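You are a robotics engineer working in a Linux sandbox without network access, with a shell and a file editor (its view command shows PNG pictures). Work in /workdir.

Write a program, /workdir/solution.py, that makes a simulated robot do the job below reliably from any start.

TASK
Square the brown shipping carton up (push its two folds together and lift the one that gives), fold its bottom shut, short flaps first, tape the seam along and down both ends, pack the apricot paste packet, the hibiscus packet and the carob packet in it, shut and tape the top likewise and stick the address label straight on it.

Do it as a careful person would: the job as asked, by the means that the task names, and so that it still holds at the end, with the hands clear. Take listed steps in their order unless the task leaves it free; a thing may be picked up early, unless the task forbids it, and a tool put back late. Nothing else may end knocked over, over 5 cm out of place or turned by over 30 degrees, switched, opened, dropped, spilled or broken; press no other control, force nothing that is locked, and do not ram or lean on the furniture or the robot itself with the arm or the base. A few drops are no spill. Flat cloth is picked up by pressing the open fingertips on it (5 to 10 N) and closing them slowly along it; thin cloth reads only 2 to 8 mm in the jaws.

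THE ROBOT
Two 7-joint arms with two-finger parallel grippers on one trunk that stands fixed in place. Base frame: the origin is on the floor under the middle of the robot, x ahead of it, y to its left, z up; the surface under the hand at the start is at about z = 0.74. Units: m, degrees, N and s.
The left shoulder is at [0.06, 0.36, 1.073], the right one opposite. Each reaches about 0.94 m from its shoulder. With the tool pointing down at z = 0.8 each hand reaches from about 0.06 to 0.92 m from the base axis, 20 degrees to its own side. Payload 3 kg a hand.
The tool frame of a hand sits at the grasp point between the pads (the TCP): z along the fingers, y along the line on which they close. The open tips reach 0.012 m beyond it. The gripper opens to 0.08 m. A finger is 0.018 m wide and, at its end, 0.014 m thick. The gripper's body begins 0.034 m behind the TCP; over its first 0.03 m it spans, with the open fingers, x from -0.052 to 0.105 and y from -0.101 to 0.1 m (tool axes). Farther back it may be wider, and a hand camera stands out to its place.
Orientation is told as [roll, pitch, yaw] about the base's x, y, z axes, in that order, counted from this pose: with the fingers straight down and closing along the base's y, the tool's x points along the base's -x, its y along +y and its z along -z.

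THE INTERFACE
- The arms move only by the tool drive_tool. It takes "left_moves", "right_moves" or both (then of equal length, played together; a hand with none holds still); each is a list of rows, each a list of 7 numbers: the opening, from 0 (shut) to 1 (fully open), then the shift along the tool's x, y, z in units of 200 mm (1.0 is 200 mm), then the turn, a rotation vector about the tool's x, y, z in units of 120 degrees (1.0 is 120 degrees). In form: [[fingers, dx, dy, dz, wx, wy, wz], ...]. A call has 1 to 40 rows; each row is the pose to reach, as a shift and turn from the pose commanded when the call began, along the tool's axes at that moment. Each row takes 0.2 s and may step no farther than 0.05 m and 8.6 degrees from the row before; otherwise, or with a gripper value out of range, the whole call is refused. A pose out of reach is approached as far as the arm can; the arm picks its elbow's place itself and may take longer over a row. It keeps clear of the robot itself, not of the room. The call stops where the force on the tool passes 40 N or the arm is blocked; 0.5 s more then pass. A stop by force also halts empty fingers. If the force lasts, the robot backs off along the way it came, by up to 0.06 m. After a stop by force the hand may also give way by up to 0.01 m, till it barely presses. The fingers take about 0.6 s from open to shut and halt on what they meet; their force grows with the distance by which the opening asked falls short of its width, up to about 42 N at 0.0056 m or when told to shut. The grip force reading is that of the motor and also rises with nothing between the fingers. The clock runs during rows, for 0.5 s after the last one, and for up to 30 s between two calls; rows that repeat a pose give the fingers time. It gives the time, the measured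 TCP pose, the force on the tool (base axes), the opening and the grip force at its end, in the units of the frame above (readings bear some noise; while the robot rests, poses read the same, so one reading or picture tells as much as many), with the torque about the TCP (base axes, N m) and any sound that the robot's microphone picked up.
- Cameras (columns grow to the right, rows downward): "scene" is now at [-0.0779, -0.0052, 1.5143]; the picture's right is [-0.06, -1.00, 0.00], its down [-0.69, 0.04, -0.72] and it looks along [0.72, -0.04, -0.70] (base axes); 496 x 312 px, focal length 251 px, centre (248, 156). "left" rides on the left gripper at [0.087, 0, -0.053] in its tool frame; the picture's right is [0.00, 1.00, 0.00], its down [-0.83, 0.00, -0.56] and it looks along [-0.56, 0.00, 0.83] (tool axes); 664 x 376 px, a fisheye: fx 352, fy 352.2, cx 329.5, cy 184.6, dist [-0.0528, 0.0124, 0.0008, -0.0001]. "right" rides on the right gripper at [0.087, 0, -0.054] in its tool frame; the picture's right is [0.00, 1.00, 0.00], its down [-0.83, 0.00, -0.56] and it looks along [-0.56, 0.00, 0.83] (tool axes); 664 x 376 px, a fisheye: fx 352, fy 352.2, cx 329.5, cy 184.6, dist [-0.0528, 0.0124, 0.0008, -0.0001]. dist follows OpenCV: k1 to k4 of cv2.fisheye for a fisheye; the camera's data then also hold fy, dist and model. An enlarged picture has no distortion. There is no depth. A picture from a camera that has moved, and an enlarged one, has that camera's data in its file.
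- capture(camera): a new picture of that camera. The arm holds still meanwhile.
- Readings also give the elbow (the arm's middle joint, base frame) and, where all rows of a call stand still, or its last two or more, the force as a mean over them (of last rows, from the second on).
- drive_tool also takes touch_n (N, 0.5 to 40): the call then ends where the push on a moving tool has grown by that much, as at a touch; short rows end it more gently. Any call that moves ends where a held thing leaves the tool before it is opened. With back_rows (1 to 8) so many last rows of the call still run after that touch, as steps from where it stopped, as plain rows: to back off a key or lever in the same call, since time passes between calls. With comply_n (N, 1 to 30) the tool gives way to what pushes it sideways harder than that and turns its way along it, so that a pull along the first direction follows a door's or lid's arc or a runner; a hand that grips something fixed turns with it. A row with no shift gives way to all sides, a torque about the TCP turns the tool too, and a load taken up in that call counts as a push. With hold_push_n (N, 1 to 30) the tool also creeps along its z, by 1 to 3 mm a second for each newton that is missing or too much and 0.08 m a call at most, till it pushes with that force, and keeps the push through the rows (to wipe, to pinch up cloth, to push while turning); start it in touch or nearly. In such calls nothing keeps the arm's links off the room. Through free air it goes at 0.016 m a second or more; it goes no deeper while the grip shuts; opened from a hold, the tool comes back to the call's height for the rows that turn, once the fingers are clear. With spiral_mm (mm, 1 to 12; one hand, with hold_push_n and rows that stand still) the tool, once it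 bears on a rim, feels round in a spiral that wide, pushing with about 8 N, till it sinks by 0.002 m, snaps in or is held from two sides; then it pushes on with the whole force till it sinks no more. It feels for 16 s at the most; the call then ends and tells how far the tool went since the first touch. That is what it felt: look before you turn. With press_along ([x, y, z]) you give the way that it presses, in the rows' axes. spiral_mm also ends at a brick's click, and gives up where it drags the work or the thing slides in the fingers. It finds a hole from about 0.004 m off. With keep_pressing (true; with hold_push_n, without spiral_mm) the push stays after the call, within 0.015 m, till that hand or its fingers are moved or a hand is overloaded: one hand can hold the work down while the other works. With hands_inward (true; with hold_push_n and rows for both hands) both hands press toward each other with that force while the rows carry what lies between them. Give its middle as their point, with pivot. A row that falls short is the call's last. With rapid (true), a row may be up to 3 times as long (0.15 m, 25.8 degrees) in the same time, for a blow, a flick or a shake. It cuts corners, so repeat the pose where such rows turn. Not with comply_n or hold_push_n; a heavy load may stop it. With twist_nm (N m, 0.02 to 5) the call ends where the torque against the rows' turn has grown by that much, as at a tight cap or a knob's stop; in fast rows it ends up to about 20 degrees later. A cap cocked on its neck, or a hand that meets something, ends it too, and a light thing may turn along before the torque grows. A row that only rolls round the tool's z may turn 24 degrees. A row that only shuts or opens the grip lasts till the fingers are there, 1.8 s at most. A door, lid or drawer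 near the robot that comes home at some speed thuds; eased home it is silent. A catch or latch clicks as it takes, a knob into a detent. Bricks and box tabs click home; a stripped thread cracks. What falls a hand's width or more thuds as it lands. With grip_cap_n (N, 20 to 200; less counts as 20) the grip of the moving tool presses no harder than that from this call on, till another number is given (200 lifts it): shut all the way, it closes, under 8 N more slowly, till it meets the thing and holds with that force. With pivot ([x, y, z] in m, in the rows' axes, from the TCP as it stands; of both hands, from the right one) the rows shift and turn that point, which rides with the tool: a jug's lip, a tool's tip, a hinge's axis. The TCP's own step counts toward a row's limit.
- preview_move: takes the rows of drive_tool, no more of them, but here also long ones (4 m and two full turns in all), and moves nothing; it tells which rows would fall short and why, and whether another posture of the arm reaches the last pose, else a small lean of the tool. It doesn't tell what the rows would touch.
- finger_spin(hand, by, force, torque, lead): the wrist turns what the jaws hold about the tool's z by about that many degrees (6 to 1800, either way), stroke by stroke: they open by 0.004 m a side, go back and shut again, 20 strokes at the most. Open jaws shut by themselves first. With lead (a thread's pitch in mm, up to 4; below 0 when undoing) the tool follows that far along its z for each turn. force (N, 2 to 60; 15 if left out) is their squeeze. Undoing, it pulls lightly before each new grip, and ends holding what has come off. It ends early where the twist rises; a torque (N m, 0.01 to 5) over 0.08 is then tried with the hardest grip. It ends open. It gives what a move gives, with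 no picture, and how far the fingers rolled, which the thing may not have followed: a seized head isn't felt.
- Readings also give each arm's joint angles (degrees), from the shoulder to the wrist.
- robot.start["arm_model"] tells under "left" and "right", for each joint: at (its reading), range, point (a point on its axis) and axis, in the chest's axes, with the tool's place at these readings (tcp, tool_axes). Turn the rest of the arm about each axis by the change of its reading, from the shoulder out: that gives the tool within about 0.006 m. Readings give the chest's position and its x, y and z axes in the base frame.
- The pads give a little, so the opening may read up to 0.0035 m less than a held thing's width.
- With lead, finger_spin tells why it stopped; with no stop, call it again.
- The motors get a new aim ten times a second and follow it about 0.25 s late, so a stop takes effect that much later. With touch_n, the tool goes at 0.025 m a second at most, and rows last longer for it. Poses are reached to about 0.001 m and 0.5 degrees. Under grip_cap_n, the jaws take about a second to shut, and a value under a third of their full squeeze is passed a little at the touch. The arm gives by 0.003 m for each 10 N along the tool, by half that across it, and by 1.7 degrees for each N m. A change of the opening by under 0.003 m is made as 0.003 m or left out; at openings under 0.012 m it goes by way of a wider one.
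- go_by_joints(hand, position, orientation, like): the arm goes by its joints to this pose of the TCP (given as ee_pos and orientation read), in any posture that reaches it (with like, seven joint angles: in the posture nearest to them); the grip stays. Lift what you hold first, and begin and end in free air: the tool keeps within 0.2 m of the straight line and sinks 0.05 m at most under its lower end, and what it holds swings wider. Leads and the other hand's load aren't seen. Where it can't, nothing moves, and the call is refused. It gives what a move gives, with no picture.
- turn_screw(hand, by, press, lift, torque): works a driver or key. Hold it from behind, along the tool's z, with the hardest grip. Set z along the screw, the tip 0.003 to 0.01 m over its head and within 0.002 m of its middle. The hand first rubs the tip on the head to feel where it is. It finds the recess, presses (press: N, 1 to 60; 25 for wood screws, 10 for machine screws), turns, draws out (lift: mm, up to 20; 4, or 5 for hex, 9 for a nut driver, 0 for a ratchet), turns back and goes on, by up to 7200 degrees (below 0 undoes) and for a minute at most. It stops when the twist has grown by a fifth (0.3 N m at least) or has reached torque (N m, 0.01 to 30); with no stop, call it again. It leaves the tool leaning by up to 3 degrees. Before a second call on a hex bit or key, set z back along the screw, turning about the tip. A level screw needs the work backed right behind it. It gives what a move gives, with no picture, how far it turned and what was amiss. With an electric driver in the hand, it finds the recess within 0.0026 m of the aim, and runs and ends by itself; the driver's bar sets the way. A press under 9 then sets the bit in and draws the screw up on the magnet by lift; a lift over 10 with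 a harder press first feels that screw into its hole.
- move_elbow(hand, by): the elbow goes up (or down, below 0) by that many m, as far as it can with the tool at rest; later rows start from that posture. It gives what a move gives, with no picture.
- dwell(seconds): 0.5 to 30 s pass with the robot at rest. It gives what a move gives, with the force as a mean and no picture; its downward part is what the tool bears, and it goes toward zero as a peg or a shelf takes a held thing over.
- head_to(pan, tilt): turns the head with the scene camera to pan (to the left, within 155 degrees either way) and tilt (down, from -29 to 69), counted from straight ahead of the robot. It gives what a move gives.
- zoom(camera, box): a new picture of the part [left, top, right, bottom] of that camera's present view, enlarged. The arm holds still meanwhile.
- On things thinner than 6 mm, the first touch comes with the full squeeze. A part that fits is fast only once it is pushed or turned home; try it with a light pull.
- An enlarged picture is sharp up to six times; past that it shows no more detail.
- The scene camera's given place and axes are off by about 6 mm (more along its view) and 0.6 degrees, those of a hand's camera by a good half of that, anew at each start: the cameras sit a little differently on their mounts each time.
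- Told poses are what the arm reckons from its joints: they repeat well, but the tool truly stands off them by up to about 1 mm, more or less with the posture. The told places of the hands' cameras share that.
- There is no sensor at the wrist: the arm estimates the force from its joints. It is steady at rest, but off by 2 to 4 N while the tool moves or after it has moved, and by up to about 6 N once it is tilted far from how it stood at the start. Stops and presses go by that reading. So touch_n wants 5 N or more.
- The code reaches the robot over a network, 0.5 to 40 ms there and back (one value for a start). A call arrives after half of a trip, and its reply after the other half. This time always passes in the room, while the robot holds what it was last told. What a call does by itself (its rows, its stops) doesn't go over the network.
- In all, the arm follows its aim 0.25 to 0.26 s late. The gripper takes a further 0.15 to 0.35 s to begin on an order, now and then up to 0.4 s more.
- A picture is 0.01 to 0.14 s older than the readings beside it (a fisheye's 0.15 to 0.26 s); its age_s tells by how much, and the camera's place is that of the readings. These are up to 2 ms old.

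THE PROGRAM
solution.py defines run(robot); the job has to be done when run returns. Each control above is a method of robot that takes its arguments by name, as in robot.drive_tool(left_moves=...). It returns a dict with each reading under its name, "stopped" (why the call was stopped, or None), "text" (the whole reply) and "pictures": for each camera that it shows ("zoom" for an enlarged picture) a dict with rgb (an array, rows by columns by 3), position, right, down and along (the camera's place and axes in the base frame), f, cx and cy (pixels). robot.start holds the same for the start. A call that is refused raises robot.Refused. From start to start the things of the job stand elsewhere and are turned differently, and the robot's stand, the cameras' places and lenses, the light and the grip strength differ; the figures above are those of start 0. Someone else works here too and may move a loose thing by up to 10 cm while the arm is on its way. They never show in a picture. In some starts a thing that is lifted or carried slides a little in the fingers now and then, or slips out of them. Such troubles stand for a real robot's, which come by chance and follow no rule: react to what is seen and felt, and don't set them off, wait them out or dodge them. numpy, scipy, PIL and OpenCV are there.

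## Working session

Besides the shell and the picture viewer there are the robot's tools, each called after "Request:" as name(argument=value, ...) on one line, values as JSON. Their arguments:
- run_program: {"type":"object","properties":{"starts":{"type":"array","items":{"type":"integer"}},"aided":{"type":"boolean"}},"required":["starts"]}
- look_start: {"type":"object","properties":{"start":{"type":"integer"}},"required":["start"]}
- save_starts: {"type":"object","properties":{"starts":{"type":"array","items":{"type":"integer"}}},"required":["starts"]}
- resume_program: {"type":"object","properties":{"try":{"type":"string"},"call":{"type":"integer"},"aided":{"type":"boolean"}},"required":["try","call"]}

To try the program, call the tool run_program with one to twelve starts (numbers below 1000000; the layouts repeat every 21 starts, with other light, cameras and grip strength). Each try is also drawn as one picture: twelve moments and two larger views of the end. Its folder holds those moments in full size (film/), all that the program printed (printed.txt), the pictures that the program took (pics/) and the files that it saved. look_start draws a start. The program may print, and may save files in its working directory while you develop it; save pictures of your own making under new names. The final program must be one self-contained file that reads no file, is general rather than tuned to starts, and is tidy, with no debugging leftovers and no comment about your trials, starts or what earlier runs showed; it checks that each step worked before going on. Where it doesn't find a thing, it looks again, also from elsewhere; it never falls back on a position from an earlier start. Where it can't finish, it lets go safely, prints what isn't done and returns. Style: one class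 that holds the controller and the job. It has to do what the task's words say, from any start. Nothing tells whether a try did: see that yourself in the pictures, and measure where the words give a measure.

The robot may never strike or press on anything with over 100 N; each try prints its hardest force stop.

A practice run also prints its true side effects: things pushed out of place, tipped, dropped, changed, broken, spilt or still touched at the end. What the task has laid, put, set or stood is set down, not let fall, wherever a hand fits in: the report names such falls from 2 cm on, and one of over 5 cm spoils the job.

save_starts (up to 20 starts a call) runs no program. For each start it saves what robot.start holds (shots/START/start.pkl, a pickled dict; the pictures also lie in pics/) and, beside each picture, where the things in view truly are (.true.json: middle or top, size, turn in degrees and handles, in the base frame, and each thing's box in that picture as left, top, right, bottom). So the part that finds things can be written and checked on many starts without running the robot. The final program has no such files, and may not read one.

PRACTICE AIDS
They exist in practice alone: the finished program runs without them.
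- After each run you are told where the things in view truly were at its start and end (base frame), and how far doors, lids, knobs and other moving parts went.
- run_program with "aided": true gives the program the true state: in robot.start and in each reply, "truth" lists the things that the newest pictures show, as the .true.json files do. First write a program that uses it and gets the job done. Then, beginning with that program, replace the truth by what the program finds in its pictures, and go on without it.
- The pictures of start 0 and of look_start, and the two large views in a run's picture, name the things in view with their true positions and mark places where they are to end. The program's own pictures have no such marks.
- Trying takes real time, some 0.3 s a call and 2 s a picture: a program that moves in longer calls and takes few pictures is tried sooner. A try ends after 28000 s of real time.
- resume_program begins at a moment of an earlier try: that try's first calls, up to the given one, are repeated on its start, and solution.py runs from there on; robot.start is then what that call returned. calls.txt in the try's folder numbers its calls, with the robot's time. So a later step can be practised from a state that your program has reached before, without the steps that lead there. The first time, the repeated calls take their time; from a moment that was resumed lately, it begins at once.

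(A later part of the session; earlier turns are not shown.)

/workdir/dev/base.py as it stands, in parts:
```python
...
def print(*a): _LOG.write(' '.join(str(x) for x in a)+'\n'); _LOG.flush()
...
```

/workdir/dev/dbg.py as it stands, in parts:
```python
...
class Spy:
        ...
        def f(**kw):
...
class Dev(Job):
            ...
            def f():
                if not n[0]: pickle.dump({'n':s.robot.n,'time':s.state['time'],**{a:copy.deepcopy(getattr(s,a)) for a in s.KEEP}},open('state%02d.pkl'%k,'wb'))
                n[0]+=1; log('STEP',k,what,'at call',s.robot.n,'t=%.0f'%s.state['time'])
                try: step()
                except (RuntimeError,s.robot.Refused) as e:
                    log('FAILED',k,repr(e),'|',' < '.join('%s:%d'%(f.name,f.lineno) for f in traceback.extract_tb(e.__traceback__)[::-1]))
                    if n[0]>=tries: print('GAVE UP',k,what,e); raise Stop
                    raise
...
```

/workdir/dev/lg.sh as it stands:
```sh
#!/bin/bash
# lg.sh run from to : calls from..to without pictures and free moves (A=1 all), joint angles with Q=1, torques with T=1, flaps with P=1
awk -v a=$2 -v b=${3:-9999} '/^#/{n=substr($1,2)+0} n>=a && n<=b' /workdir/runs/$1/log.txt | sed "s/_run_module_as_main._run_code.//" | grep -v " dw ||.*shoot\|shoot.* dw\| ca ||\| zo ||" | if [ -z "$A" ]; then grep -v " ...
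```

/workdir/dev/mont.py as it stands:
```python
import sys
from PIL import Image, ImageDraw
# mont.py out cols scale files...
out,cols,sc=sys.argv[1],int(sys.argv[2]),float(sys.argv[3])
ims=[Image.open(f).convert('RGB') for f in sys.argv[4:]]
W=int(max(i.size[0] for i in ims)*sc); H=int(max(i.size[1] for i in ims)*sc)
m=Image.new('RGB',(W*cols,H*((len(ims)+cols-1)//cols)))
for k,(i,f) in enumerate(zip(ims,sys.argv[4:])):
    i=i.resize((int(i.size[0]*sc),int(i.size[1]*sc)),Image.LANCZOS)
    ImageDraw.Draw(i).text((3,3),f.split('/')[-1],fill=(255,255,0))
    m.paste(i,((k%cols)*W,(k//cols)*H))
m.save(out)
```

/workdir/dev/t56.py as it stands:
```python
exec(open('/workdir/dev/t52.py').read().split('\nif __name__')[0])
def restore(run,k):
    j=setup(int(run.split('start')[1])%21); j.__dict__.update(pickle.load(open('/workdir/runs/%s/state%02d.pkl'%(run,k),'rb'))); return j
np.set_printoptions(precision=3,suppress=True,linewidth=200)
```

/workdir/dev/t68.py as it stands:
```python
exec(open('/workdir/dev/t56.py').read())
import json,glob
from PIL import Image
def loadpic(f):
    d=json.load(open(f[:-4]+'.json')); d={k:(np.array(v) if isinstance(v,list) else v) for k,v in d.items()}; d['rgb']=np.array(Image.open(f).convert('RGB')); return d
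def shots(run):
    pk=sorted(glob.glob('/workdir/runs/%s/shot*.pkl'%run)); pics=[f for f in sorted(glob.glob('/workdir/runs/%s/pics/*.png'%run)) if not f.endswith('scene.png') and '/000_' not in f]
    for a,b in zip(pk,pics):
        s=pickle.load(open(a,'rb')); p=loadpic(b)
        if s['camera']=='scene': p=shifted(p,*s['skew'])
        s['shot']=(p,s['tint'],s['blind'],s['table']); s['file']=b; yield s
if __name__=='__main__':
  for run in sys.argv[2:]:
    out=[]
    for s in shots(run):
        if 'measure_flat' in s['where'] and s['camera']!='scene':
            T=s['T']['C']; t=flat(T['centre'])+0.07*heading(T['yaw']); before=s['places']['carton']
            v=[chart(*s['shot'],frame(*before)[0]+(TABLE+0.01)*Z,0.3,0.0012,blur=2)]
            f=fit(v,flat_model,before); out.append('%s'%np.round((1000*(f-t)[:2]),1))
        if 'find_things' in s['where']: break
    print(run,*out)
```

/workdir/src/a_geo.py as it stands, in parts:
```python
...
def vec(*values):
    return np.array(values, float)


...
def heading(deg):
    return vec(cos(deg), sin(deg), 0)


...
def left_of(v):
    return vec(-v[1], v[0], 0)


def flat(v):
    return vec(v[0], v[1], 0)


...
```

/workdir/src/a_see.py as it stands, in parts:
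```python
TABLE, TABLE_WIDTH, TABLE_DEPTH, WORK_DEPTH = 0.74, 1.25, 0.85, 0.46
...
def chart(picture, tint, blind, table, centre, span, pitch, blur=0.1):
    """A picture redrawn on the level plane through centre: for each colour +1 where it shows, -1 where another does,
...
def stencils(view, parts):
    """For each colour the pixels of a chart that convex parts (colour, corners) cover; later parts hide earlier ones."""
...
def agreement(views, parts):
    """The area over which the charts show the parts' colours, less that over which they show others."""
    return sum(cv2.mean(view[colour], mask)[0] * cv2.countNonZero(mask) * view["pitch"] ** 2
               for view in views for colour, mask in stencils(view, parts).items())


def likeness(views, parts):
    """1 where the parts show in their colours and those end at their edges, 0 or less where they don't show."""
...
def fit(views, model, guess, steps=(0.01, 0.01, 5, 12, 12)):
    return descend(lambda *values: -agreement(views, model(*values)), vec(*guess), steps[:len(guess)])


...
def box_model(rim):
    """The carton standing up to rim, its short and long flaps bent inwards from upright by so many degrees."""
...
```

```bash
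cd /workdir && cat src/a_see.py
```

```text
TABLE, TABLE_WIDTH, TABLE_DEPTH, WORK_DEPTH = 0.74, 1.25, 0.85, 0.46
HALF_LONG, HALF_WIDE, WALL, FLAP, BOARD = 0.105, 0.07, 0.101, 0.07, 0.0035
HALF_FLAT, HALF_TUBE = HALF_LONG + HALF_WIDE, WALL / 2 + FLAP
LABEL_LONG, LABEL_WIDE, FEEDER, TRAY = 0.114, 0.076, 0.075, 0.004
CUBE = np.array([(x, y, z) for x in (-1, 1) for y in (-1, 1) for z in (-1, 1)], float)

# Colours as log(red / green), log(blue / green) and log(brightness), each counted from the table's own.
PALETTE = {"table": [(0, 0, 0), (0, -0.02, -0.6)],
           "grey": [(0.15, 0.08, -0.15), (0.15, 0.07, 0.5)],
           "dark": [(0.09, 0.15, -0.75), (0.12, 0.05, -1.4)],
           "brown": [(0.36, -0.26, -0.1), (0.5, -0.5, -0.2), (0.48, -0.3, -0.8)],
           "orange": [(0.64, -1.1, -0.4), (0.62, -0.85, -0.45)],
           "red": [(1.35, -0.1, -0.6), (1.0, 0.12, -0.5)]}

# Colours as ranges of the first two, for things that have to be told from duller surroundings of the same hue.
RANGES = {"amber": ((0.4, -2), (1.0, -0.52)), "crimson": ((0.58, -0.14), (3, 1)), "cocoa": ((0.31, -0.52), (0.75, -0.04))}


def project(picture, points):
    d = points - picture["position"]
    x, y, z = d @ picture["right"], d @ picture["down"], d @ picture["along"]
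    scale = 1 / np.maximum(z, 1e-3)
    if picture.get("model") == "fisheye":
        r = np.hypot(x, y) + 1e-9
        angle = np.arctan2(r, z)
        scale = angle * np.polyval([*picture["dist"][::-1], 1], angle ** 2) / r
    return np.stack([picture["cx"] + picture["f"] * x * scale, picture["cy"] + picture.get("fy", picture["f"]) * y * scale], -1)


def shifted(picture, R, by):
    """The same picture with its camera turned by R about the origin and then moved."""
    return {**picture, **{key: R @ picture[key] for key in ("right", "down", "along")}, "position": R @ picture["position"] + by}


def tints(rgb):
    logs = np.log(cv2.GaussianBlur(rgb.astype(np.float32), (0, 0), 0.9) + 5)
    return np.dstack([logs[..., 0] - logs[..., 1], logs[..., 2] - logs[..., 1], logs.mean(2)])


def table_tint(picture):
    """The table is the largest greenish surface in view."""
    pixels = tints(picture["rgb"]).reshape(-1, 3)
    pixels = pixels[(pixels[:, 2] > 3.6) & (pixels[:, 1] < 0.15)]
    tint = np.median(pixels[pixels[:, 0] < np.percentile(pixels[:, 0], 4)], 0)
    for _ in range(4):
        tint = np.median(pixels[np.hypot(*(pixels - tint)[:, :2].T) < 0.07], 0)
    return tint


def chart(picture, tint, blind, table, centre, span, pitch, blur=0.1):
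    """A picture redrawn on the level plane through centre: for each colour +1 where it shows, -1 where another does,
    and 0 where nothing is seen, the spheres in blind are in the way or the view passes in front of the table."""
    steps, eye = np.arange(-span, span, pitch), np.asarray(picture["position"])
    points = centre + steps[None, :, None] * X + steps[:, None, None] * Y
    pixels = project(picture, points).astype(np.float32)
    seen = cv2.remap(np.ones(picture["rgb"].shape[:2], np.float32), pixels, None, cv2.INTER_NEAREST)
    rays = (points - eye) / np.linalg.norm(points - eye, axis=2, keepdims=True)
    for *ball, radius in blind:
        seen[rays @ (ball - eye) > math.sqrt(max(1e-6, (ball - eye) @ (ball - eye) - radius ** 2))] = 0
    if table is not None:
        seen[(eye + rays * (TABLE - eye[2]) / rays[..., 2:] - table) @ heading(table[2]) < -0.01] = 0
    shades = cv2.remap(tints(picture["rgb"]), pixels, None, cv2.INTER_LINEAR) - np.float32(tint)
    apart = {colour: np.min([np.linalg.norm((shades - np.float32(sample)) * np.float32((1, 1, 0.3)), axis=2)
                             for sample in samples], 0) for colour, samples in PALETTE.items()}
    best, second = np.sort(list(apart.values()), 0)[:2]
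    view = {colour: seen * cv2.GaussianBlur(np.tanh((np.where(d > best, best, second) - d) / 0.06), (0, 0), blur) for colour, d in apart.items()}
    for colour, (low, high) in RANGES.items():
        inside = np.minimum(shades[..., :2] - np.float32(low), np.float32(high) - shades[..., :2]).min(2)
        view[colour] = seen * cv2.morphologyEx(np.tanh(inside / 0.04), cv2.MORPH_CLOSE, np.ones((5 if pitch < 0.002 else 1,) * 2))
    view["pale"] = -np.maximum(view["dark"], view["table"])
    view["card"] = np.maximum(view["brown"], view["orange"])
    view["blank"] = -np.maximum(view["card"], view["table"])
    view["table"] = np.maximum(view["table"], -0.1)
    view["crack"] = seen * np.maximum(0, cv2.GaussianBlur(shades[..., 2], (0, 0), 0.006 / pitch) - shades[..., 2])
    return {"eye": eye, "corner": centre - (span, span, 0), "pitch": pitch, "seen": seen, **view}


def stencils(view, parts):
    """For each colour the pixels of a chart that convex parts (colour, corners) cover; later parts hide earlier ones."""
    canvas, colours = np.zeros(view["seen"].shape, np.uint8), list(dict(parts))
    for colour, corners in parts:
        rays = corners - view["eye"]
        cast = view["eye"] - view["corner"] + rays * ((view["corner"][2] - view["eye"][2]) / rays[:, 2:])
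        outline = cv2.convexHull(np.round(cast[:, :2] * 16 / view["pitch"]).astype(np.int32))
        cv2.fillConvexPoly(canvas, outline, 1 + colours.index(colour), shift=4)
    return {colour: (canvas == 1 + k).view(np.uint8) for k, colour in enumerate(colours)}


def agreement(views, parts):
    """The area over which the charts show the parts' colours, less that over which they show others."""
    return sum(cv2.mean(view[colour], mask)[0] * cv2.countNonZero(mask) * view["pitch"] ** 2
               for view in views for colour, mask in stencils(view, parts).items())


def likeness(views, parts):
    """1 where the parts show in their colours and those end at their edges, 0 or less where they don't show."""
    score = seen = whole = 0
    for view in views:
        rim = np.ones((1 + 2 * round(0.01 / view["pitch"]),) * 2, np.uint8)
        for colour, mask in stencils(view, parts).items():
            inside, around = mask > 0, cv2.dilate(mask, rim) > mask
            score += view[colour][inside].sum() - (view[colour] + view["seen"])[around].sum() * inside.sum() / max(1, around.sum())
            seen += view["seen"][inside].sum()
            whole += inside.sum() / len(views)
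    return score / max(seen, 0.6 * whole, 1)


def descend(cost, guess, steps, tries=400):
    """The values near a guess at which a cost is least."""
    steps = np.asarray(steps, float)
    for scale in (1, 0.4):
        simplex = np.vstack([guess, guess + scale * np.diag(steps)]) / steps
        guess = steps * minimize(lambda values: cost(*values * steps), simplex[0], method="Nelder-Mead",
                                 options={"initial_simplex": simplex, "xatol": 0.02, "fatol": 1e9, "maxfev": tries}).x
    return guess


def fit(views, model, guess, steps=(0.01, 0.01, 5, 12, 12)):
    return descend(lambda *values: -agreement(views, model(*values)), vec(*guess), steps[:len(guess)])


def search(views, model, colour, size, allowed, yaws=range(0, 360, 10), extra=()):
    """Fits of a model to the likeliest patches of a colour that are about size across; allowed(x, y) tells where."""
    def turned(x, y, *_):
        return max(((x, y, yaw, *extra) for yaw in yaws), key=lambda seed: agreement(views, model(*seed)))

    pitch, corner = views[0]["pitch"], views[0]["corner"]
    patches = np.maximum(sum(view[colour] for view in views) / np.maximum(1, sum(view["seen"] for view in views)), 0)
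    patches = cv2.GaussianBlur(patches, (0, 0), size / pitch / 3) - cv2.GaussianBlur(patches, (0, 0), size / pitch)
    rows, columns = np.nonzero((patches == cv2.dilate(patches, np.ones((9, 9)))) & (patches > 0.03))
    peaks = [corner[:2] + pitch * vec(columns[k], rows[k]) for k in np.argsort(-patches[rows, columns])]
    seeds = [turned(*peak) for peak in [peak for peak in peaks if allowed(*peak)][:8]]
    seeds.sort(key=lambda seed: -likeness(views, model(*seed)))
    return [fit(views, model, turned(*fit(views, model, seed))) for seed in seeds[:3]]


def block(x, y, yaw, middle, half):
    """Corners of a block whose middle is given in the frame that stands on the table at x, y, turned by yaw."""
    return vec(x, y, TABLE) + (CUBE * half + middle) @ turn(Z, yaw).T


def outline(place, half):
    """Points round a rectangle just over the table, as spheres of no size."""
    corners = block(*place, (0, 0, 0.01), (*half, 0))[[0, 2, 6, 4]]
    return np.vstack([beads(a, b, 15, 0) for a, b in zip(corners, np.roll(corners, 1, 0))])


def disc(x, y, radius, low, high):
    return np.array([(x + radius * cos(a), y + radius * sin(a), TABLE + z) for a in range(0, 360, 20) for z in (low, high)])


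def table_model(x, y, yaw):
    """x, y: the middle of the front edge; yaw: from there to the back."""
    return [("table", block(x, y, yaw, (TABLE_DEPTH / 2, 0, -0.01), (TABLE_DEPTH / 2, TABLE_WIDTH / 2, 0.01)))]


def flat_model(x, y, yaw, raised_mm=0.0):
    return [("brown", block(x, y, yaw, (0, 0, 0.006 + raised_mm / 1000), (*half, 0.006)))
            for half in ((HALF_FLAT, WALL / 2), (HALF_FLAT - 0.005, HALF_TUBE - 0.001))]


def slots_model(x, y, yaw):
    """The slots between the upper layer's flaps: they lie nearer to the fold that stays on the table."""
    return [("crack", block(x, y, yaw, (HALF_WIDE - HALF_LONG, side * 0.085, 0.011), (0.007, 0.03, 0))) for side in (-1, 1)]


def run_in(angle):
    """How far the fold that stays down is pushed along the table while the short walls rise by angle."""
    return min(0.08, 2 * HALF_WIDE * (1 - cos(angle)))


def tube_model(x, y, yaw, angle):
    """x, y, yaw: the place of the flat carton from which the tube would have been raised."""
    angle = min(angle, 120)
    bottom = block(x, y, yaw, (run_in(angle) - HALF_WIDE, 0, 0), (HALF_LONG + 0.002, HALF_TUBE - 0.001, 0))
    return [("brown", np.vstack([bottom, bottom + 2 * HALF_WIDE * (heading(yaw) * cos(angle) + Z * sin(angle)) + 2 * BOARD * Z]))]


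def box_model(rim):
    """The carton standing up to rim, its short and long flaps bent inwards from upright by so many degrees."""
    def model(x, y, yaw, short, long):
        half_height = (rim - TABLE) / 2
        parts = [block(x, y, yaw, (0, 0, half_height), (HALF_LONG + BOARD, HALF_WIDE + BOARD, half_height))]
        for side in range(4):
            half, width, bend = (HALF_WIDE, HALF_LONG, long) if side % 2 else (HALF_LONG, HALF_WIDE, short)
            out = heading(yaw + 90 * side)
            up = Z * cos(bend) - out * sin(bend)
            parts.append(vec(x, y, rim) + out * (half + BOARD / 2) + up * FLAP / 2
                         + CUBE @ [up * FLAP / 2, left_of(out) * width, np.cross(up, left_of(out)) * BOARD / 2])
        return [("card", part) for part in parts]
    return model


def gun_model(x, y, yaw):
    """x, y: the middle of the roll; yaw: from the handle to the head."""
    return [("red", block(x, y, yaw, (-0.126, -0.022, 0.029), (0.064, 0.011, 0.015))),
            ("orange", disc(x, y, 0.053, 0.025, 0.053)), ("red", disc(x, y, 0.036, 0.056, 0.058))]


def label_model(x, y, yaw):
    """x, y: the middle of the label; yaw: from its free end to the feeder's back."""
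    return [("dark", block(x, y, yaw, (0.028, 0, FEEDER / 2), (0.052, 0.056, FEEDER / 2))),
            ("pale", block(x, y, yaw, (0.003, 0, FEEDER), (LABEL_LONG / 2 + 0.003, LABEL_WIDE / 2 + 0.002, 0)))]


def stuck_label_model(x, y, yaw):
    return [("blank", block(x, y, yaw, (0, 0, WALL + BOARD), (LABEL_LONG / 2, LABEL_WIDE / 2, 0)))]


def packet_model(colour, length, width, height):
    return lambda x, y, yaw: [(colour, block(x, y, yaw, (0, 0, TRAY + height / 2), (length / 2, width / 2, height / 2)))]


LIKE = 0.25

PACKETS = {"apricot paste packet": ("amber", 0.112, 0.052, 0.03), "hibiscus packet": ("crimson", 0.1, 0.052, 0.04),
           "carob packet": ("cocoa", 0.09, 0.05, 0.036)}

# For each thing its model and the colour, size and height of the patch that gives it away.
THINGS = {"carton": (flat_model, "brown", 0.25, 0.01), "label": (label_model, "grey", 0.08, FEEDER), "tape gun": (gun_model, "red", 0.07, 0.058),
          **{name: (packet_model(colour, *size), colour, 0.06, size[2]) for name, (colour, *size) in PACKETS.items()}}

# The blocks that things take up.
BULK = {"label": [(0.028, 0, 0, 0.057, 0.06, FEEDER), (0, 0, FEEDER, 0.057, 0.042, 0)], "tray": [(0, 0, 0, 0.135, 0.075, 0.012)],
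        "tape gun": [(0.03, -0.008, 0, 0.087, 0.062, 0.058), (-0.12, -0.022, 0, 0.07, 0.011, 0.044)],
        **{name: [(0, 0, 0, length / 2, width / 2, TRAY + height)] for name, (_, length, width, height) in PACKETS.items()}}
```

```bash
cd /workdir && for d in runs/08[4-9]* runs/090*; do awk -v d=$(basename $d) '/^STEP/{s=$2; n=0} /SEE model/{ if ((s==6||s==9||s==10||s==14||s==15) && n==0) printf "%s:%s %s %s ", s,$6,$7,$8; n++} END{print d}' $d/log.txt; done | grep "^[0-9]*:" | cut -c1-200; python3 - <<'P'
import glob,pickle
pk=sorted(glob.glob('/workdir/runs/090_start18/shot*.pkl')); pics=[f for f in sorted(glob.glob('/workdir/runs/090_start18/pics/*.png')) if not f.endswith('scene.png') and '/000_' not in f]
for a,b in zip(pk,pics): print(a[-7:-4],b[-14:],end='; ')
P
```

```text
6:[91 88 -3] 9:[180 11 3] 10:[181 6 -50] 14:[89 -53 -49] 15:[89 97 -52] 085_start10
6:[89 98 -4] 9:[174 5 2] 10:[174 4 -52] 14:[79 -52 -45] 15:[80 106 -52] 085_start11
6:[90 93 -4] 9:[178 7 2] 10:[179 2 -51] 14:[86 -52 -45] 15:[87 104 -49] 085_start12
6:[89 93 -0] 9:[179 7 3] 10:[179 2 -50] 14:[87 -54 -49] 15:[88 86 -52] 085_start14
6:[85 104 -4] 9:[176 -16 1] 10:[175 -18 -51] 14:[83 -54 -40] 15:[89 93 -52] 15:[25 142 -36] 085_start15
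6:[88 93 -3] 9:[179 7 1] 10:[179 3 -51] 14:[87 -53 -41] 15:[88 99 -49] 085_start17
6:[90 95 -1] 9:[177 9 2] 10:[177 4 -51] 14:[86 -53 -48] 15:[86 108 -52] 085_start18
6:[91 91 -4] 9:[177 6 3] 10:[177 3 -50] 14:[87 -51 -46] 15:[87 98 -51] 085_start19
6:[90 98 -5] 9:[176 7 2] 10:[176 4 -51] 14:[85 -53 -45] 15:[85 100 -51] 085_start20
6:[87 97 -5] 9:[178 6 1] 10:[177 4 -52] 14:[77 -55 -39] 15:[82 98 -52] 085_start9
6:[89 91 -1] 090_start1
6:[88 90 -6] 9:[176 8 2] 10:[176 5 -50] 14:[92 -51 -45] 15:[92 102 -51] 090_start13
6:[90 94 -0] 090_start14
6:[82 99 -4] 090_start16
6:[91 94 -38] 6:[71 -176 7] 090_start18
6:[90 92 -2] 9:[179 7 2] 10:[179 3 -50] 14:[87 -53 -48] 15:[88 101 -51] 090_start19
6:[100 92 -1] 090_start2
6:[90 94 -4] 9:[175 7 2] 10:[175 4 -51] 14:[84 -52 -45] 15:[85 97 -51] 090_start20
6:[89 95 -9] 9:[174 7 2] 10:[174 3 -50] 14:[83 -51 -46] 15:[83 104 -53] 090_start3
6:[91 105 -1] 090_start4
6:[95 90 -1] 9:[185 8 2] 10:[185 6 -54] 14:[96 -53 -50] 15:[96 90 -51] 090_start6
6:[89 107 -0] 9:[177 2 3] 10:[176 -7 -51] 14:[89 -55 -48] 15:[90 86 -50] 090_start7
007 s/008_left.png; 009 /010_right.png; 010 s/011_zoom.png; 011 s/012_zoom.png; 017 /019_right.png; 022 /025_right.png; 026 s/030_zoom.png; 027 s/031_zoom.png; 029 s/033_left.png; 031 /035_right.png; 032 s/036_zoom.png; 033 s/037_zoom.png; 044 s/053_zoom.png; 068 s/084_zoom.png; 084 s/103_zoom.png; 085 s/104_zoom.png; 097 s/118_zoom.png; 098 s/119_zoom.png; 110 s/133_zoom.png; 122 s/147_zoom.png; 134 s/160_zoom.png; 136 s/162_zoom.png; 149 s/177_zoom.png; 151 s/179_zoom.png; 
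```

```bash
cd /workdir && python3 dev/mont.py tmp/m.png 3 1 runs/090_start18/pics/{104,119,133,147,177,179}_zoom.png && grep -h "SEE model" runs/085_start18/log.txt | head -4
```

```text
   SEE model 0.63 [696 -1] [90 2 -1] err [2.1 -0.7 0.3]
   SEE model 0.62 [697 -0] [90 2 -0] err [2.7 -0.4 0.4]
   SEE model 0.72 [697 -2] [90 91 -1] err [1.7 0.2 0.4]
   SEE model 0.72 [696 -2] [90 95 -1] err [1.5 0.2 0.5]
```

View /workdir/tmp/m.png

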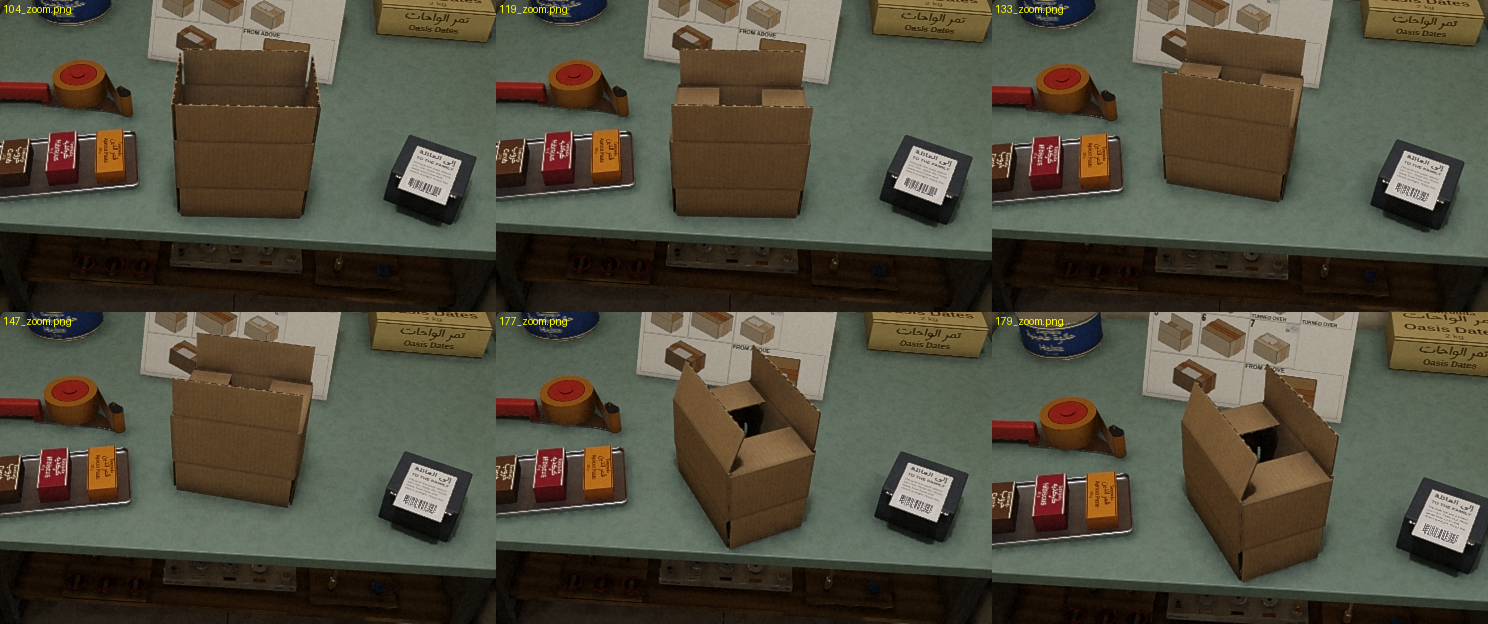

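```bash
cd /workdir && cat > dev/t85.py <<'P'
exec(open('/workdir/dev/t68.py').read().split('\nif __name__')[0])
def tb(T):
    c=flat(T['C']['centre']); return c,T['C']['yaw']
run=sys.argv[2]; ims=[]
for s in shots(run):
    if s['n'] in map(int,sys.argv[3:]):
        c,yaw=tb(s['T']); n=left_of(heading(yaw)); 
        cs=[c+n*0.0718,c-n*0.0718]; c=min(cs,key=lambda c:math.dist(c[:2],s['box'][:2]))
        v=[chart(*s['shot'],vec(*c[:2],TABLE+0.08),0.36,0.0016,blur=1.5)]
        m=box_model(s['rim'])
        for g in ((90,0),(90,50),(90,90),(-176,7)):
            f=fit(v,m,(*c[:2],yaw,*g)); print(s['n'],g,np.round(f,3),'like %.2f agree %.4f'%(likeness(v,m(*f)),agreement(v,m(*f))))
        f=fit(v,m,(*c[:2],yaw,90,0))
        im=np.dstack([(v[0]['card']+1)*127]*3).astype(np.uint8); st=stencils(v[0],m(*f))['card']; im[cv2.dilate(st,np.ones((3,3)))>st]=(255,0,0); ims.append(im[::-1,::-1].transpose(1,0,2))
Image.fromarray(np.hstack(ims)).save('/workdir/tmp/m.png')
P
python3 dev/t85.py x 090_start18 98 149 151
```

```text
98 (90, 0) [  0.675   0.005 -88.445 105.747 -14.654] like 0.57 agree 0.1105
98 (90, 50) [  0.673   0.005 -88.257 126.136 -25.085] like 0.61 agree 0.1106
98 (90, 90) [  0.673   0.006 -88.593 151.892 -24.364] like 0.62 agree 0.1106
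98 (-176, 7) [   0.673    0.005  -88.544 -192.923  -38.922] like 0.60 agree 0.1108
149 (90, 0) [   0.693   -0.008 -152.875   99.898    3.329] like 0.30 agree 0.0914
149 (90, 50) [   0.693   -0.009 -152.91   117.073    2.976] like 0.30 agree 0.0915
149 (90, 90) [   0.697   -0.008 -150.593   52.708  112.139] like 0.05 agree 0.0762
149 (-176, 7) [   0.694   -0.009 -152.912 -171.675    3.355] like 0.28 agree 0.0913
151 (90, 0) [   0.693   -0.009 -152.66    99.531    3.157] like 0.31 agree 0.0912
151 (90, 50) [   0.692   -0.008 -153.036  116.752    2.266] like 0.31 agree 0.0912
151 (90, 90) [   0.697   -0.008 -150.239   52.742  111.553] like 0.05 agree 0.0759
151 (-176, 7) [   0.693   -0.009 -152.952 -174.37     2.961] like 0.29 agree 0.0911
```

View /workdir/tmp/m.png

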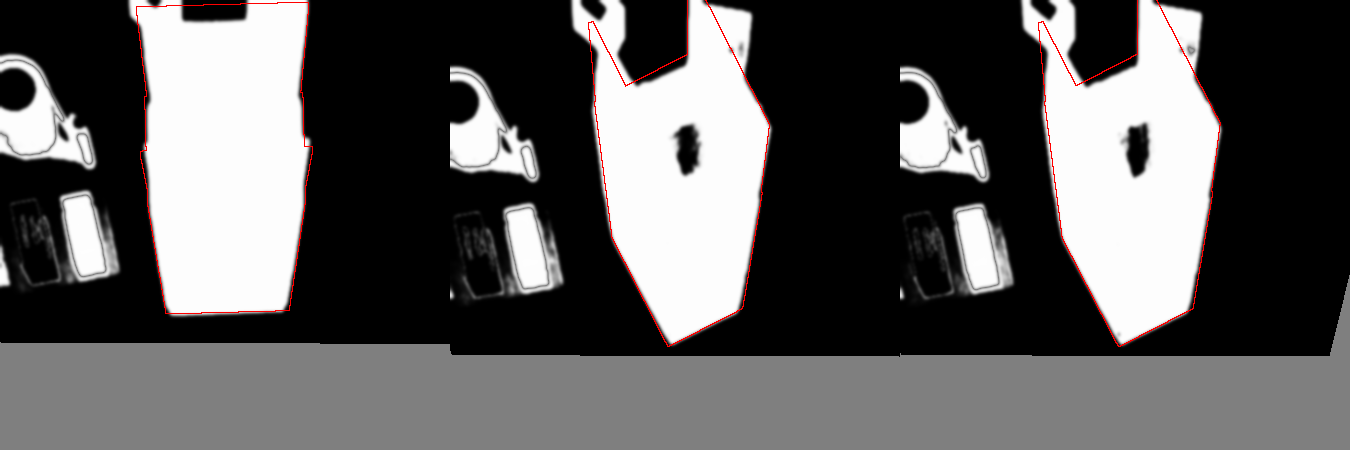

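```bash
cd /workdir && n=$(grep -n "run_tape" runs/090_start14/log.txt | head -1 | sed 's/.*#\([0-9]*\) .*/\1/'); T=1 Q=1 W=260 dev/lg.sh 090_start14 $n $((n+75)) | sed 's/tape.run_tape.//; s/ ||.*HELD red t/ H/; s/q\[\([^ ]* \)\{4\}/q[/' | cut -c1-170
```

```text
#143 L[437 -100 990] F[-1 -0 -5] T[-0.16 -0.30 0.25] o22.0 q[146 64 -33] H[-30 17 5]g22 tilt91/90
#144 tape_wall.roll L[450 -95 990] F[-1 -0 -5] T[-0.15 -0.37 0.21] o22.0 q[144 63 -32] H[-31 17 5]g22 tilt91/90
#145 tape_wall.roll L[453 -94 990] F[-1 -1 -5] T[-0.19 -0.39 0.18] o22.0 q[143 63 -32] H[-31 17 6]g22 tilt91/90
#146 tape_wall.roll L[454 -94 990] F[-3 -2 -5] T[-0.28 0.01 0.11] o22.0 q[143 63 -31] H[-31 17 5]g22 tilt91/90
#147 tape_wall.roll L[455 -93 990] F[-4 -3 -4] T[-0.35 0.13 0.11] o22.0 q[143 63 -31] H[-30 17 5]g22 tilt91/90
   NOTE 147 ['heard: rip']
#148 tape_wall.roll L[456 -93 990] F[-5 -3 -4] T[-0.35 0.23 0.14] o22.0 q[143 63 -31] H[-31 17 6]g22 tilt91/90
#149 tape_wall.roll L[457 -92 1024] F[-4 -2 -6] T[-0.36 0.21 0.02] o22.2 q[144 62 -25] H[-30 17 5]g22 tilt91/90
   NOTE 149 ['heard: rip, rip']
#150 roll L[497 -76 1069] F[-1 -2 -4] T[-0.19 -0.25 0.21] o22.0 q[140 59 -6] H[-30 17 6]g22 tilt91/90
#151 press_top.roll L[497 -76 1066] F[-1 -2 -1] T[0.02 -0.48 0.15] o22.0 q[140 60 -7] H[-31 17 6]g22 tilt91/90
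#152 press_top.roll L[497 -77 1065] F[-1 -2 3] T[0.24 -0.75 0.17] o22.0 q[140 59 -8] H[-30 17 5]g22 tilt91/90
   NOTE 152 ['heard: rip']
#153 roll L[519 -67 1065] F[-2 -1 2] T[0.12 -1.02 0.29] o22.0 q[137 59 -7] H[-31 16 5]g22 tilt91/90
   NOTE 153 ['heard: rip']
#154 let_go.withdraw R[737 12 949] F[-3 2 -2] T[0.42 -0.15 0.17] o65.9 q[54 36 85] H[-31 17 5]g22 tilt91/90
#155 let_go.withdraw R[799 -136 998] F[-3 2 -2] T[0.35 -0.05 0.10] o65.9 q[49 52 83] H[-31 16 5]g22 tilt91/90
#156 press_top.roll L[585 -41 1086] F[-2 -1 2] T[-0.12 -0.70 0.17] o22.2 q[130 56 14] H[-30 16 5]g22 tilt91/90
   NOTE 156 ['heard: rip, rip']
#157 press_top.roll L[653 -13 1098] F[-2 -1 6] T[-0.29 -0.41 0.20] o22.2 q[122 53 34] H[-30 16 4]g22 tilt91/90
   NOTE 157 ['heard: rip, rip']
#158 press_top.roll L[722 15 1097] F[-2 -0 4] T[-0.29 -0.03 0.23] o22.0 q[114 49 54] H[-30 17 5]g22 tilt91/90
   NOTE 158 ['heard: rip']
#159 press_top.roll L[790 43 1084] F[-0 0 2] T[-0.11 -0.06 0.20] o22.0 q[105 47 75] H[-30 17 5]g22 tilt90/90
   NOTE 159 ['heard: rip, rip']
#160 press_top.roll L[852 69 1060] F[-1 1 -2] T[-0.19 -0.26 0.20] o22.0 q[96 47 97] H[-30 17 5]g22 tilt90/90
   NOTE 160 ['heard: rip']
#161 press_top.roll L[852 69 1059] F[-0 1 1] T[-0.23 -0.13 0.18] o22.0 q[96 47 97] H[-30 17 5]g22 tilt90/90
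#162 press_top.roll L[852 69 1058] F[1 1 3] T[-0.35 0.06 0.07] o22.0 q[96 47 98] H[-30 17 5]g22 tilt90/90
#163 press_top.roll L[874 78 1058] F[-2 -0 3] T[-0.37 0.27 0.22] o22.0 q[93 47 102] H[-29 17 5]g23 tilt90/90
   NOTE 163 ['heard: rip']
#165 steady.approach R[799 -136 1055] F[-2 2 -1] T[0.23 -0.02 -0.03] o80.0 q[47 56 88] H[-29 17 5]g22 tilt90/90
#167 steady.approach R[678 -118 1007] F[-1 -0 -1] T[0.16 -0.11 0.11] o80.0 q[-2 61 0] H[-29 17 5]g22 tilt90/90
#168 steady R[639 -25 987] F[-1 -1 -0] T[0.12 -0.18 0.16] o80.0 q[-4 59 10] H[-29 17 5]g22 tilt90/90
#169 steady R[639 -26 927] F[-2 -2 0] T[0.30 -0.13 0.13] o80.0 q[-4 52 10] H[-30 17 5]g22 tilt90/90
#170 steady R[639 -26 926] F[-4 -3 7] T[0.24 -0.16 0.14] o80.0 q[-4 52 10] H[-29 17 5]g22 tilt90/90
   NOTE 170 ['heard: rip']
#171 steady R[639 -26 926] F[-6 -5 12] T[0.23 -0.13 0.12] o80.0 q[-4 52 10] H[-30 17 5]g22 tilt90/90
#172 steady R[639 -25 926] F[-8 -6 18] T[0.21 -0.09 0.14] o80.0 q[-4 52 10] H[-30 17 5]g22 tilt90/90
#173 roll L[903 90 1034] F[-0 -0 -6] T[0.11 -0.53 0.16] o22.0 q[88 49 106] H[-30 17 5]g22 tilt90/90
   NOTE 173 ['heard: rip']
#174 tape_wall.roll L[903 90 1034] F[-0 -1 -6] T[0.11 -0.53 0.19] o22.0 q[88 49 106] H[-30 17 5]g22 tilt90/90
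#175 tape_wall.roll L[900 89 1034] F[-0 0 -5] T[0.18 -0.43 0.11] o22.0 q[89 49 105] H[-30 17 5]g22 tilt90/90
#176 tape_wall.roll L[898 88 1034] F[1 0 -5] T[0.19 -0.52 0.11] o22.0 q[89 49 104] H[-30 17 5]g22 tilt90/90
#177 tape_wall.roll L[896 87 1035] F[2 0 -6] T[0.19 -0.89 0.26] o22.0 q[90 49 103] H[-30 17 5]g22 tilt90/90
#178 tape_wall.roll L[893 86 1034] F[3 0 -5] T[0.24 -0.87 0.16] o22.4 q[90 48 102] H[-31 16 5]g22 tilt90/90
#179 tape_wall.roll L[893 86 1034] F[2 1 -4] T[0.33 -0.82 0.10] o23.6 q[90 48 105] H[-32 14 4]g22 tilt90/90
#180 tape_wall.roll L[893 85 1034] F[2 1 -4] T[0.22 -0.84 0.28] o24.3 q[90 48 108] H[-34 13 5]g22 tilt90/90
#181 tape_wall.roll L[893 86 1034] F[2 2 -5] T[0.25 -0.87 0.03] o25.3 q[90 48 111] H[-33 10 5]g22 tilt90/90
#182 tape_wall.roll L[893 86 1034] F[2 1 -5] T[0.14 -0.94 0.21] o26.0 q[90 48 115] H[-32 9 5]g22 tilt90/90
#183 tape_wall.roll L[892 85 1002] F[-0 -0 -4] T[-0.01 -0.37 0.02] o26.0 q[90 49 102] H[-33 9 5]g22 tilt90/90
#184 roll L[896 87 1002] F[-1 -0 -4] T[-0.07 -0.52 0.11] o26.0 q[89 49 102] H[-33 9 6]g22 tilt90/90
#185 L[863 73 1024] F[-0 1 -5] T[0.13 -0.39 -0.04] o26.0 q[93 49 83] H[-33 9 5]g22 tilt90/90
#186 L[895 86 1029] F[-1 -0 -4] T[-0.05 -0.54 0.16] o26.0 q[88 50 90] H[-33 9 5]g22 tilt90/90
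   NOTE 186 ['heard: snap']
#187 L[896 86 1117] F[-1 1 -5] T[-0.02 -0.37 0.12] o26.0 q[87 48 98] H[-32 8 5]g21 tilt90/90
#188 let_go.withdraw R[639 -26 947] F[-2 1 -2] T[-0.09 -0.16 0.08] o80.0 q[-4 54 10] H[-33 9 5]g22 tilt90/90
#189 let_go.withdraw R[700 -173 996] F[-1 1 0] T[-0.03 -0.08 0.24] o80.0 q[-2 60 -5] H[-33 9 5]g22 tilt90/90
#190 L[822 56 1211] F[-1 0 -6] T[0.05 -0.30 0.05] o26.0 q[94 45 79] H[-33 8 5]g22 tilt91/90
FAILED 7 RuntimeError('the tape did not stick to the far end') | run_tape:1425 < tape:1344 < f:1631
#191 BACK.wait dw H[-33 9 5]g22 tilt91/90
#192 BACK.withdraw R[700 -174 1036] F[-1 2 -2] T[-0.17 -0.38 0.19] o80.0 q[-2 65 -5] H[-33 9 5]g22 tilt91/90
#193 BACK.let_go.withdraw R[701 -174 1066] F[1 0 -1] T[0.05 0.06 0.19] o80.0 q[-2 68 -5] H[-33 9 5]g22 tilt91/90
#194 BACK.let_go.withdraw R[762 -321 1116] F[0 0 1] T[-0.01 -0.03 0.01] o80.0 q[0 80 -19] H[-33 9 5]g22 tilt91/90
#197 BACK.put_back.approach L[822 56 1211] F[-1 1 -5] T[0.00 -0.27 0.16] o26.0 q[94 45 79] H[-33 9 5]g22 tilt91/90
#201 BACK.put_back.approach L[845 417 866] F[1 -0 -4] T[0.16 0.08 -0.03] o22.0 q[-13 66 -85] H[-29 17 9]g22 tilt6/0
#202 BACK.put_back L[862 418 779] F[0 -0 -2] T[-0.46 0.08 0.13] o21.9 q[-14 56 -83] H[-30 17 6]g22 tilt4/5
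#203 BACK.put_back L[863 419 779] F[1 1 -0] T[-0.18 -0.05 -0.06] o63.8 q[-14 57 -84] || C[659 60 861] y-154
#204 BACK.put_back L[856 412 858] F[0 0 1] T[-0.12 -0.18 0.03] o63.8 q[-14 59 -83] || C[659 60 861] y-154
#205 BACK L[857 412 858] F[-0 0 1] T[-0.10 -0.05 0.03] o63.8 q[-14 59 -83] || C[659 60 861] y-154
#206 BACK L[854 409 889] F[-0 -0 0] T[-0.09 -0.31 -0.22] o63.8 q[-14 60 -83] || C[659 60 861] y-154
STEP 7 tape the bottom at call 209 t=444
   SEE model 0.63 [689 -8] [25 95 68] err [-1.5 -3.4 -0.7]
#211 tape.take.reach_for.approach L[466 468 1124] F[0 -0 0] T[0.12 -0.12 0.12] o55.9 q[0 68 -15] ||  C[659 60 861] y-154
#214 tape.take.reach_for.approach L[862 448 856] F[0 -0 -1] T[-0.10 -0.13 0.13] o55.9 q[-7 50 -88] || C[659 60 861] y-154
   SPOT tape gun 0.42 [890 366 275] err [1 11 2]
#217 tape.take L[862 443 811] F[2 -1 1] T[-0.14 0.09 0.21] o55.9 q[-7 47 -85] || C[659 60 861] y-154
#218 tape.take L[863 414 776] F[-0 0 -0] T[-0.08 -0.05 0.05] o29.8 q[-8 45 -83] || C[659 60 861] y-154
```

```bash
cd /workdir && n=$(grep "STEP 16" runs/090_start2/log.txt | head -1 | sed 's/.*call \([0-9]*\).*/\1/'); T=1 W=260 dev/lg.sh 090_start2 $((n+14)) $((n+66)) | sed 's/tape.run_tape.//; s/ ||.*HELD red t/ H/' | grep -v "steady" | cut -c1-170
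```

```text
#15 measure_flat.measure_flat.approach R[736 -191 1020] F[0 -2 1] T[0.36 0.06 0.16] o79.9 || C[753 3 742] y-89 t0
#18 measure_flat.measure_flat.approach R[736 -191 1020] F[0 -2 1] T[0.34 0.07 0.16] o79.9 || C[753 3 742] y-89 t0
#20 measure_flat.measure_flat.approach R[648 11 1020] F[2 -2 -0] T[0.20 0.13 0.11] o79.9 || C[753 3 742] y-89 t0
   SEE flat_model 0.69 [764 -59] [93] err [10.2 8.5 1.6]
   SEE flat_model 0.72 [762 -58] [92 2] err [8.2 8.6 1.4]
   FLAT [754 -69 271] skew [-8.3 -10.1 -1.6] -1.6 err [0.1 -1.7 -0.2]
STEP 2 find the other things at call 27 t=32
   SPOT label 0.39 [764 -374 154] err [61 -42 -2]
   SPOT label 0.54 [698 -333 335] err [-5 -1 -1]
   SPOT label 0.71 [697 -335 336] err [-6 -3 0]
   SPOT tape gun 0.60 [880 309 269] err [5 -5 2]
   SPOT tape gun 0.17 [871 314 270] err [-4 0 3]
   SPOT tape gun 0.60 [883 314 266] err [8 0 -1]
   SPOT apricot paste packet 0.75 [667 350 0] err [4 -5 -5]
   SPOT apricot paste packet -0.09 [843 298 60] err [180 -57 55]
   SPOT apricot paste packet 0.66 [669 360 10] err [6 5 5]
   SPOT hibiscus packet 0.51 [674 264 -1] err [4 -6 -6]
   SPOT hibiscus packet 0.11 [664 295 16] err [-6 25 11]
   SPOT hibiscus packet 0.69 [675 274 9] err [5 4 4]
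   SPOT carob packet 0.45 [684 177 -0] err [7 -8 -5]
   SPOT carob packet 0.63 [674 191 3] err [-3 6 -2]
   SPOT carob packet 0.57 [679 188 8] err [2 3 3]
   PLAN bench_cost [671 -25 102] [0.6 0.0 0.0 1.8 1.7]
   PLAN berth_cost [659 -120 76] [1.6 0.1 0.0 0.0 0.1 0.2]
   PLAN dock_cost [689 -3 26] [0.1 1.0 0.1 1.4 0.1 0.4 1.4]
STEP 3 square the carton up at call 32 t=35
#33 t-1 work.attempt.square_up.lay_out.see_tube.see_flat.see.shoot.shoot zo REAL13 ||  C[753 3 742] y-89 t0
   SEE flat_model 0.72 [755 -69] [271] err [1.0 -2.0 -0.3]
   PLAN squaring_cost [816 -48 -83] [0.7 0.0 3.3 5.5]
#34 square_up.lay_out.drag.approach R[466 -469 1123] F[0 -0 0] T[-0.01 0.00 0.22] o79.9 ||  C[753 3 742] y-89 t0
#37 square_up.lay_out.drag.approach R[760 -69 784] F[2 0 1] T[0.05 0.42 -0.04] o79.9 || C[753 3 742] y-89 t0
#38 square_up.lay_out.drag R[760 -69 767] F[-2 -3 14] T[-0.21 0.36 0.23] o79.9 || C[753 4 742] y-89 t0
#39 square_up.lay_out.drag R[820 -48 767] F[-3 -3 11] T[-0.07 0.22 0.19] o79.9 || C[807 22 742] y-84 t0
#40 square_up.lay_out.drag R[820 -48 798] F[3 -0 -1] T[-0.01 0.37 0.13] o79.9 || C[807 23 742] y-84 t0
   SEE flat_model 0.71 [817 -50] [276] err [2.3 -3.0 0.3]
#45 square_up.approach L[474 433 1124] F[-2 -1 -2] T[0.08 -0.28 0.15] o20.0 | R[466 -468 1123] F[0 -1 0] T[0.06 0.06 0.21] o55.9 ||  C[807 23 742] y-84 t0
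#50 square_up.approach L[794 148 792] F[-1 -2 -1] T[0.12 -0.17 0.05] o20.0 | R[838 -249 799] F[-0 -0 0] T[-0.04 -0.08 0.13] o55.9 || C[807 23 742] y-84 t0
#51 square_up.lower L[794 147 752] F[-1 -0 0] T[0.03 -0.20 0.29] o20.0 | R[838 -246 759] F[1 -2 1] T[0.13 0.14 0.10] o55.9 || C[807 23 742] y-84 t0
#52 square_up.squeeze_folds L[796 133 753] F[-4 14 2] T[0.01 -0.06 -0.06] o20.0 | R[837 -234 760] F[2 -14 1] T[0.12 0.09 0.25] o55.9 || C[808 20 742] y-84 t0
#53 square_up.squeeze_folds L[798 133 752] F[-6 23 1] T[-0.02 0.01 -0.13] o20.0 | R[837 -234 760] F[3 -23 2] T[-0.08 0.03 0.27] o55.9 || C[808 20 742] y-84 t0
#54 square_up.squeeze_folds L[798 133 753] F[-7 28 2] T[0.05 0.03 -0.22] o20.0 | R[838 -234 760] F[3 -28 2] T[-0.14 0.03 0.33] o55.9 || C[809 20 742] y-84 t0
#55 square_up.squeeze_folds L[799 133 753] F[-8 31 2] T[0.03 0.02 -0.26] o20.0 | R[838 -234 760] F[4 -30 1] T[-0.18 0.13 0.29] o55.9 || C[809 20 742] y-84 t0
#56 square_up L[801 78 755] F[0 5 -2] T[-0.38 -0.20 0.08] o20.0 | R[829 -160 890] F[-0 -6 5] T[0.33 0.02 0.15] o55.9 || C[818 -75 745] y-83 t2
#57 square_up L[801 80 755] F[-1 4 -2] T[-0.30 -0.28 0.17] o20.0 | R[828 -156 889] F[-0 -5 3] T[0.05 -0.06 0.08] o55.9 || C[817 -77 745] y-84 t2
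#58 square_up.withdraw L[796 129 955] F[-2 0 -3] T[-0.10 -0.28 0.14] o20.0 || C[817 -76 742] y-84 t0
#62 square_up R[818 -54 851] F[-1 -8 12] T[0.33 -0.13 0.06] o55.9 || C[814 -34 742] y-83 t0
#63 square_up.wait dw || C[814 -33 742] y-83 t0
#64 square_up R[831 -186 895] F[1 -2 -1] T[0.18 -0.02 0.14] o55.9 || C[814 -29 742] y-84 t0
#65 square_up.withdraw R[834 -206 925] F[-0 -1 -0] T[0.06 -0.07 0.09] o55.9 || C[814 -29 742] y-84 t0
```

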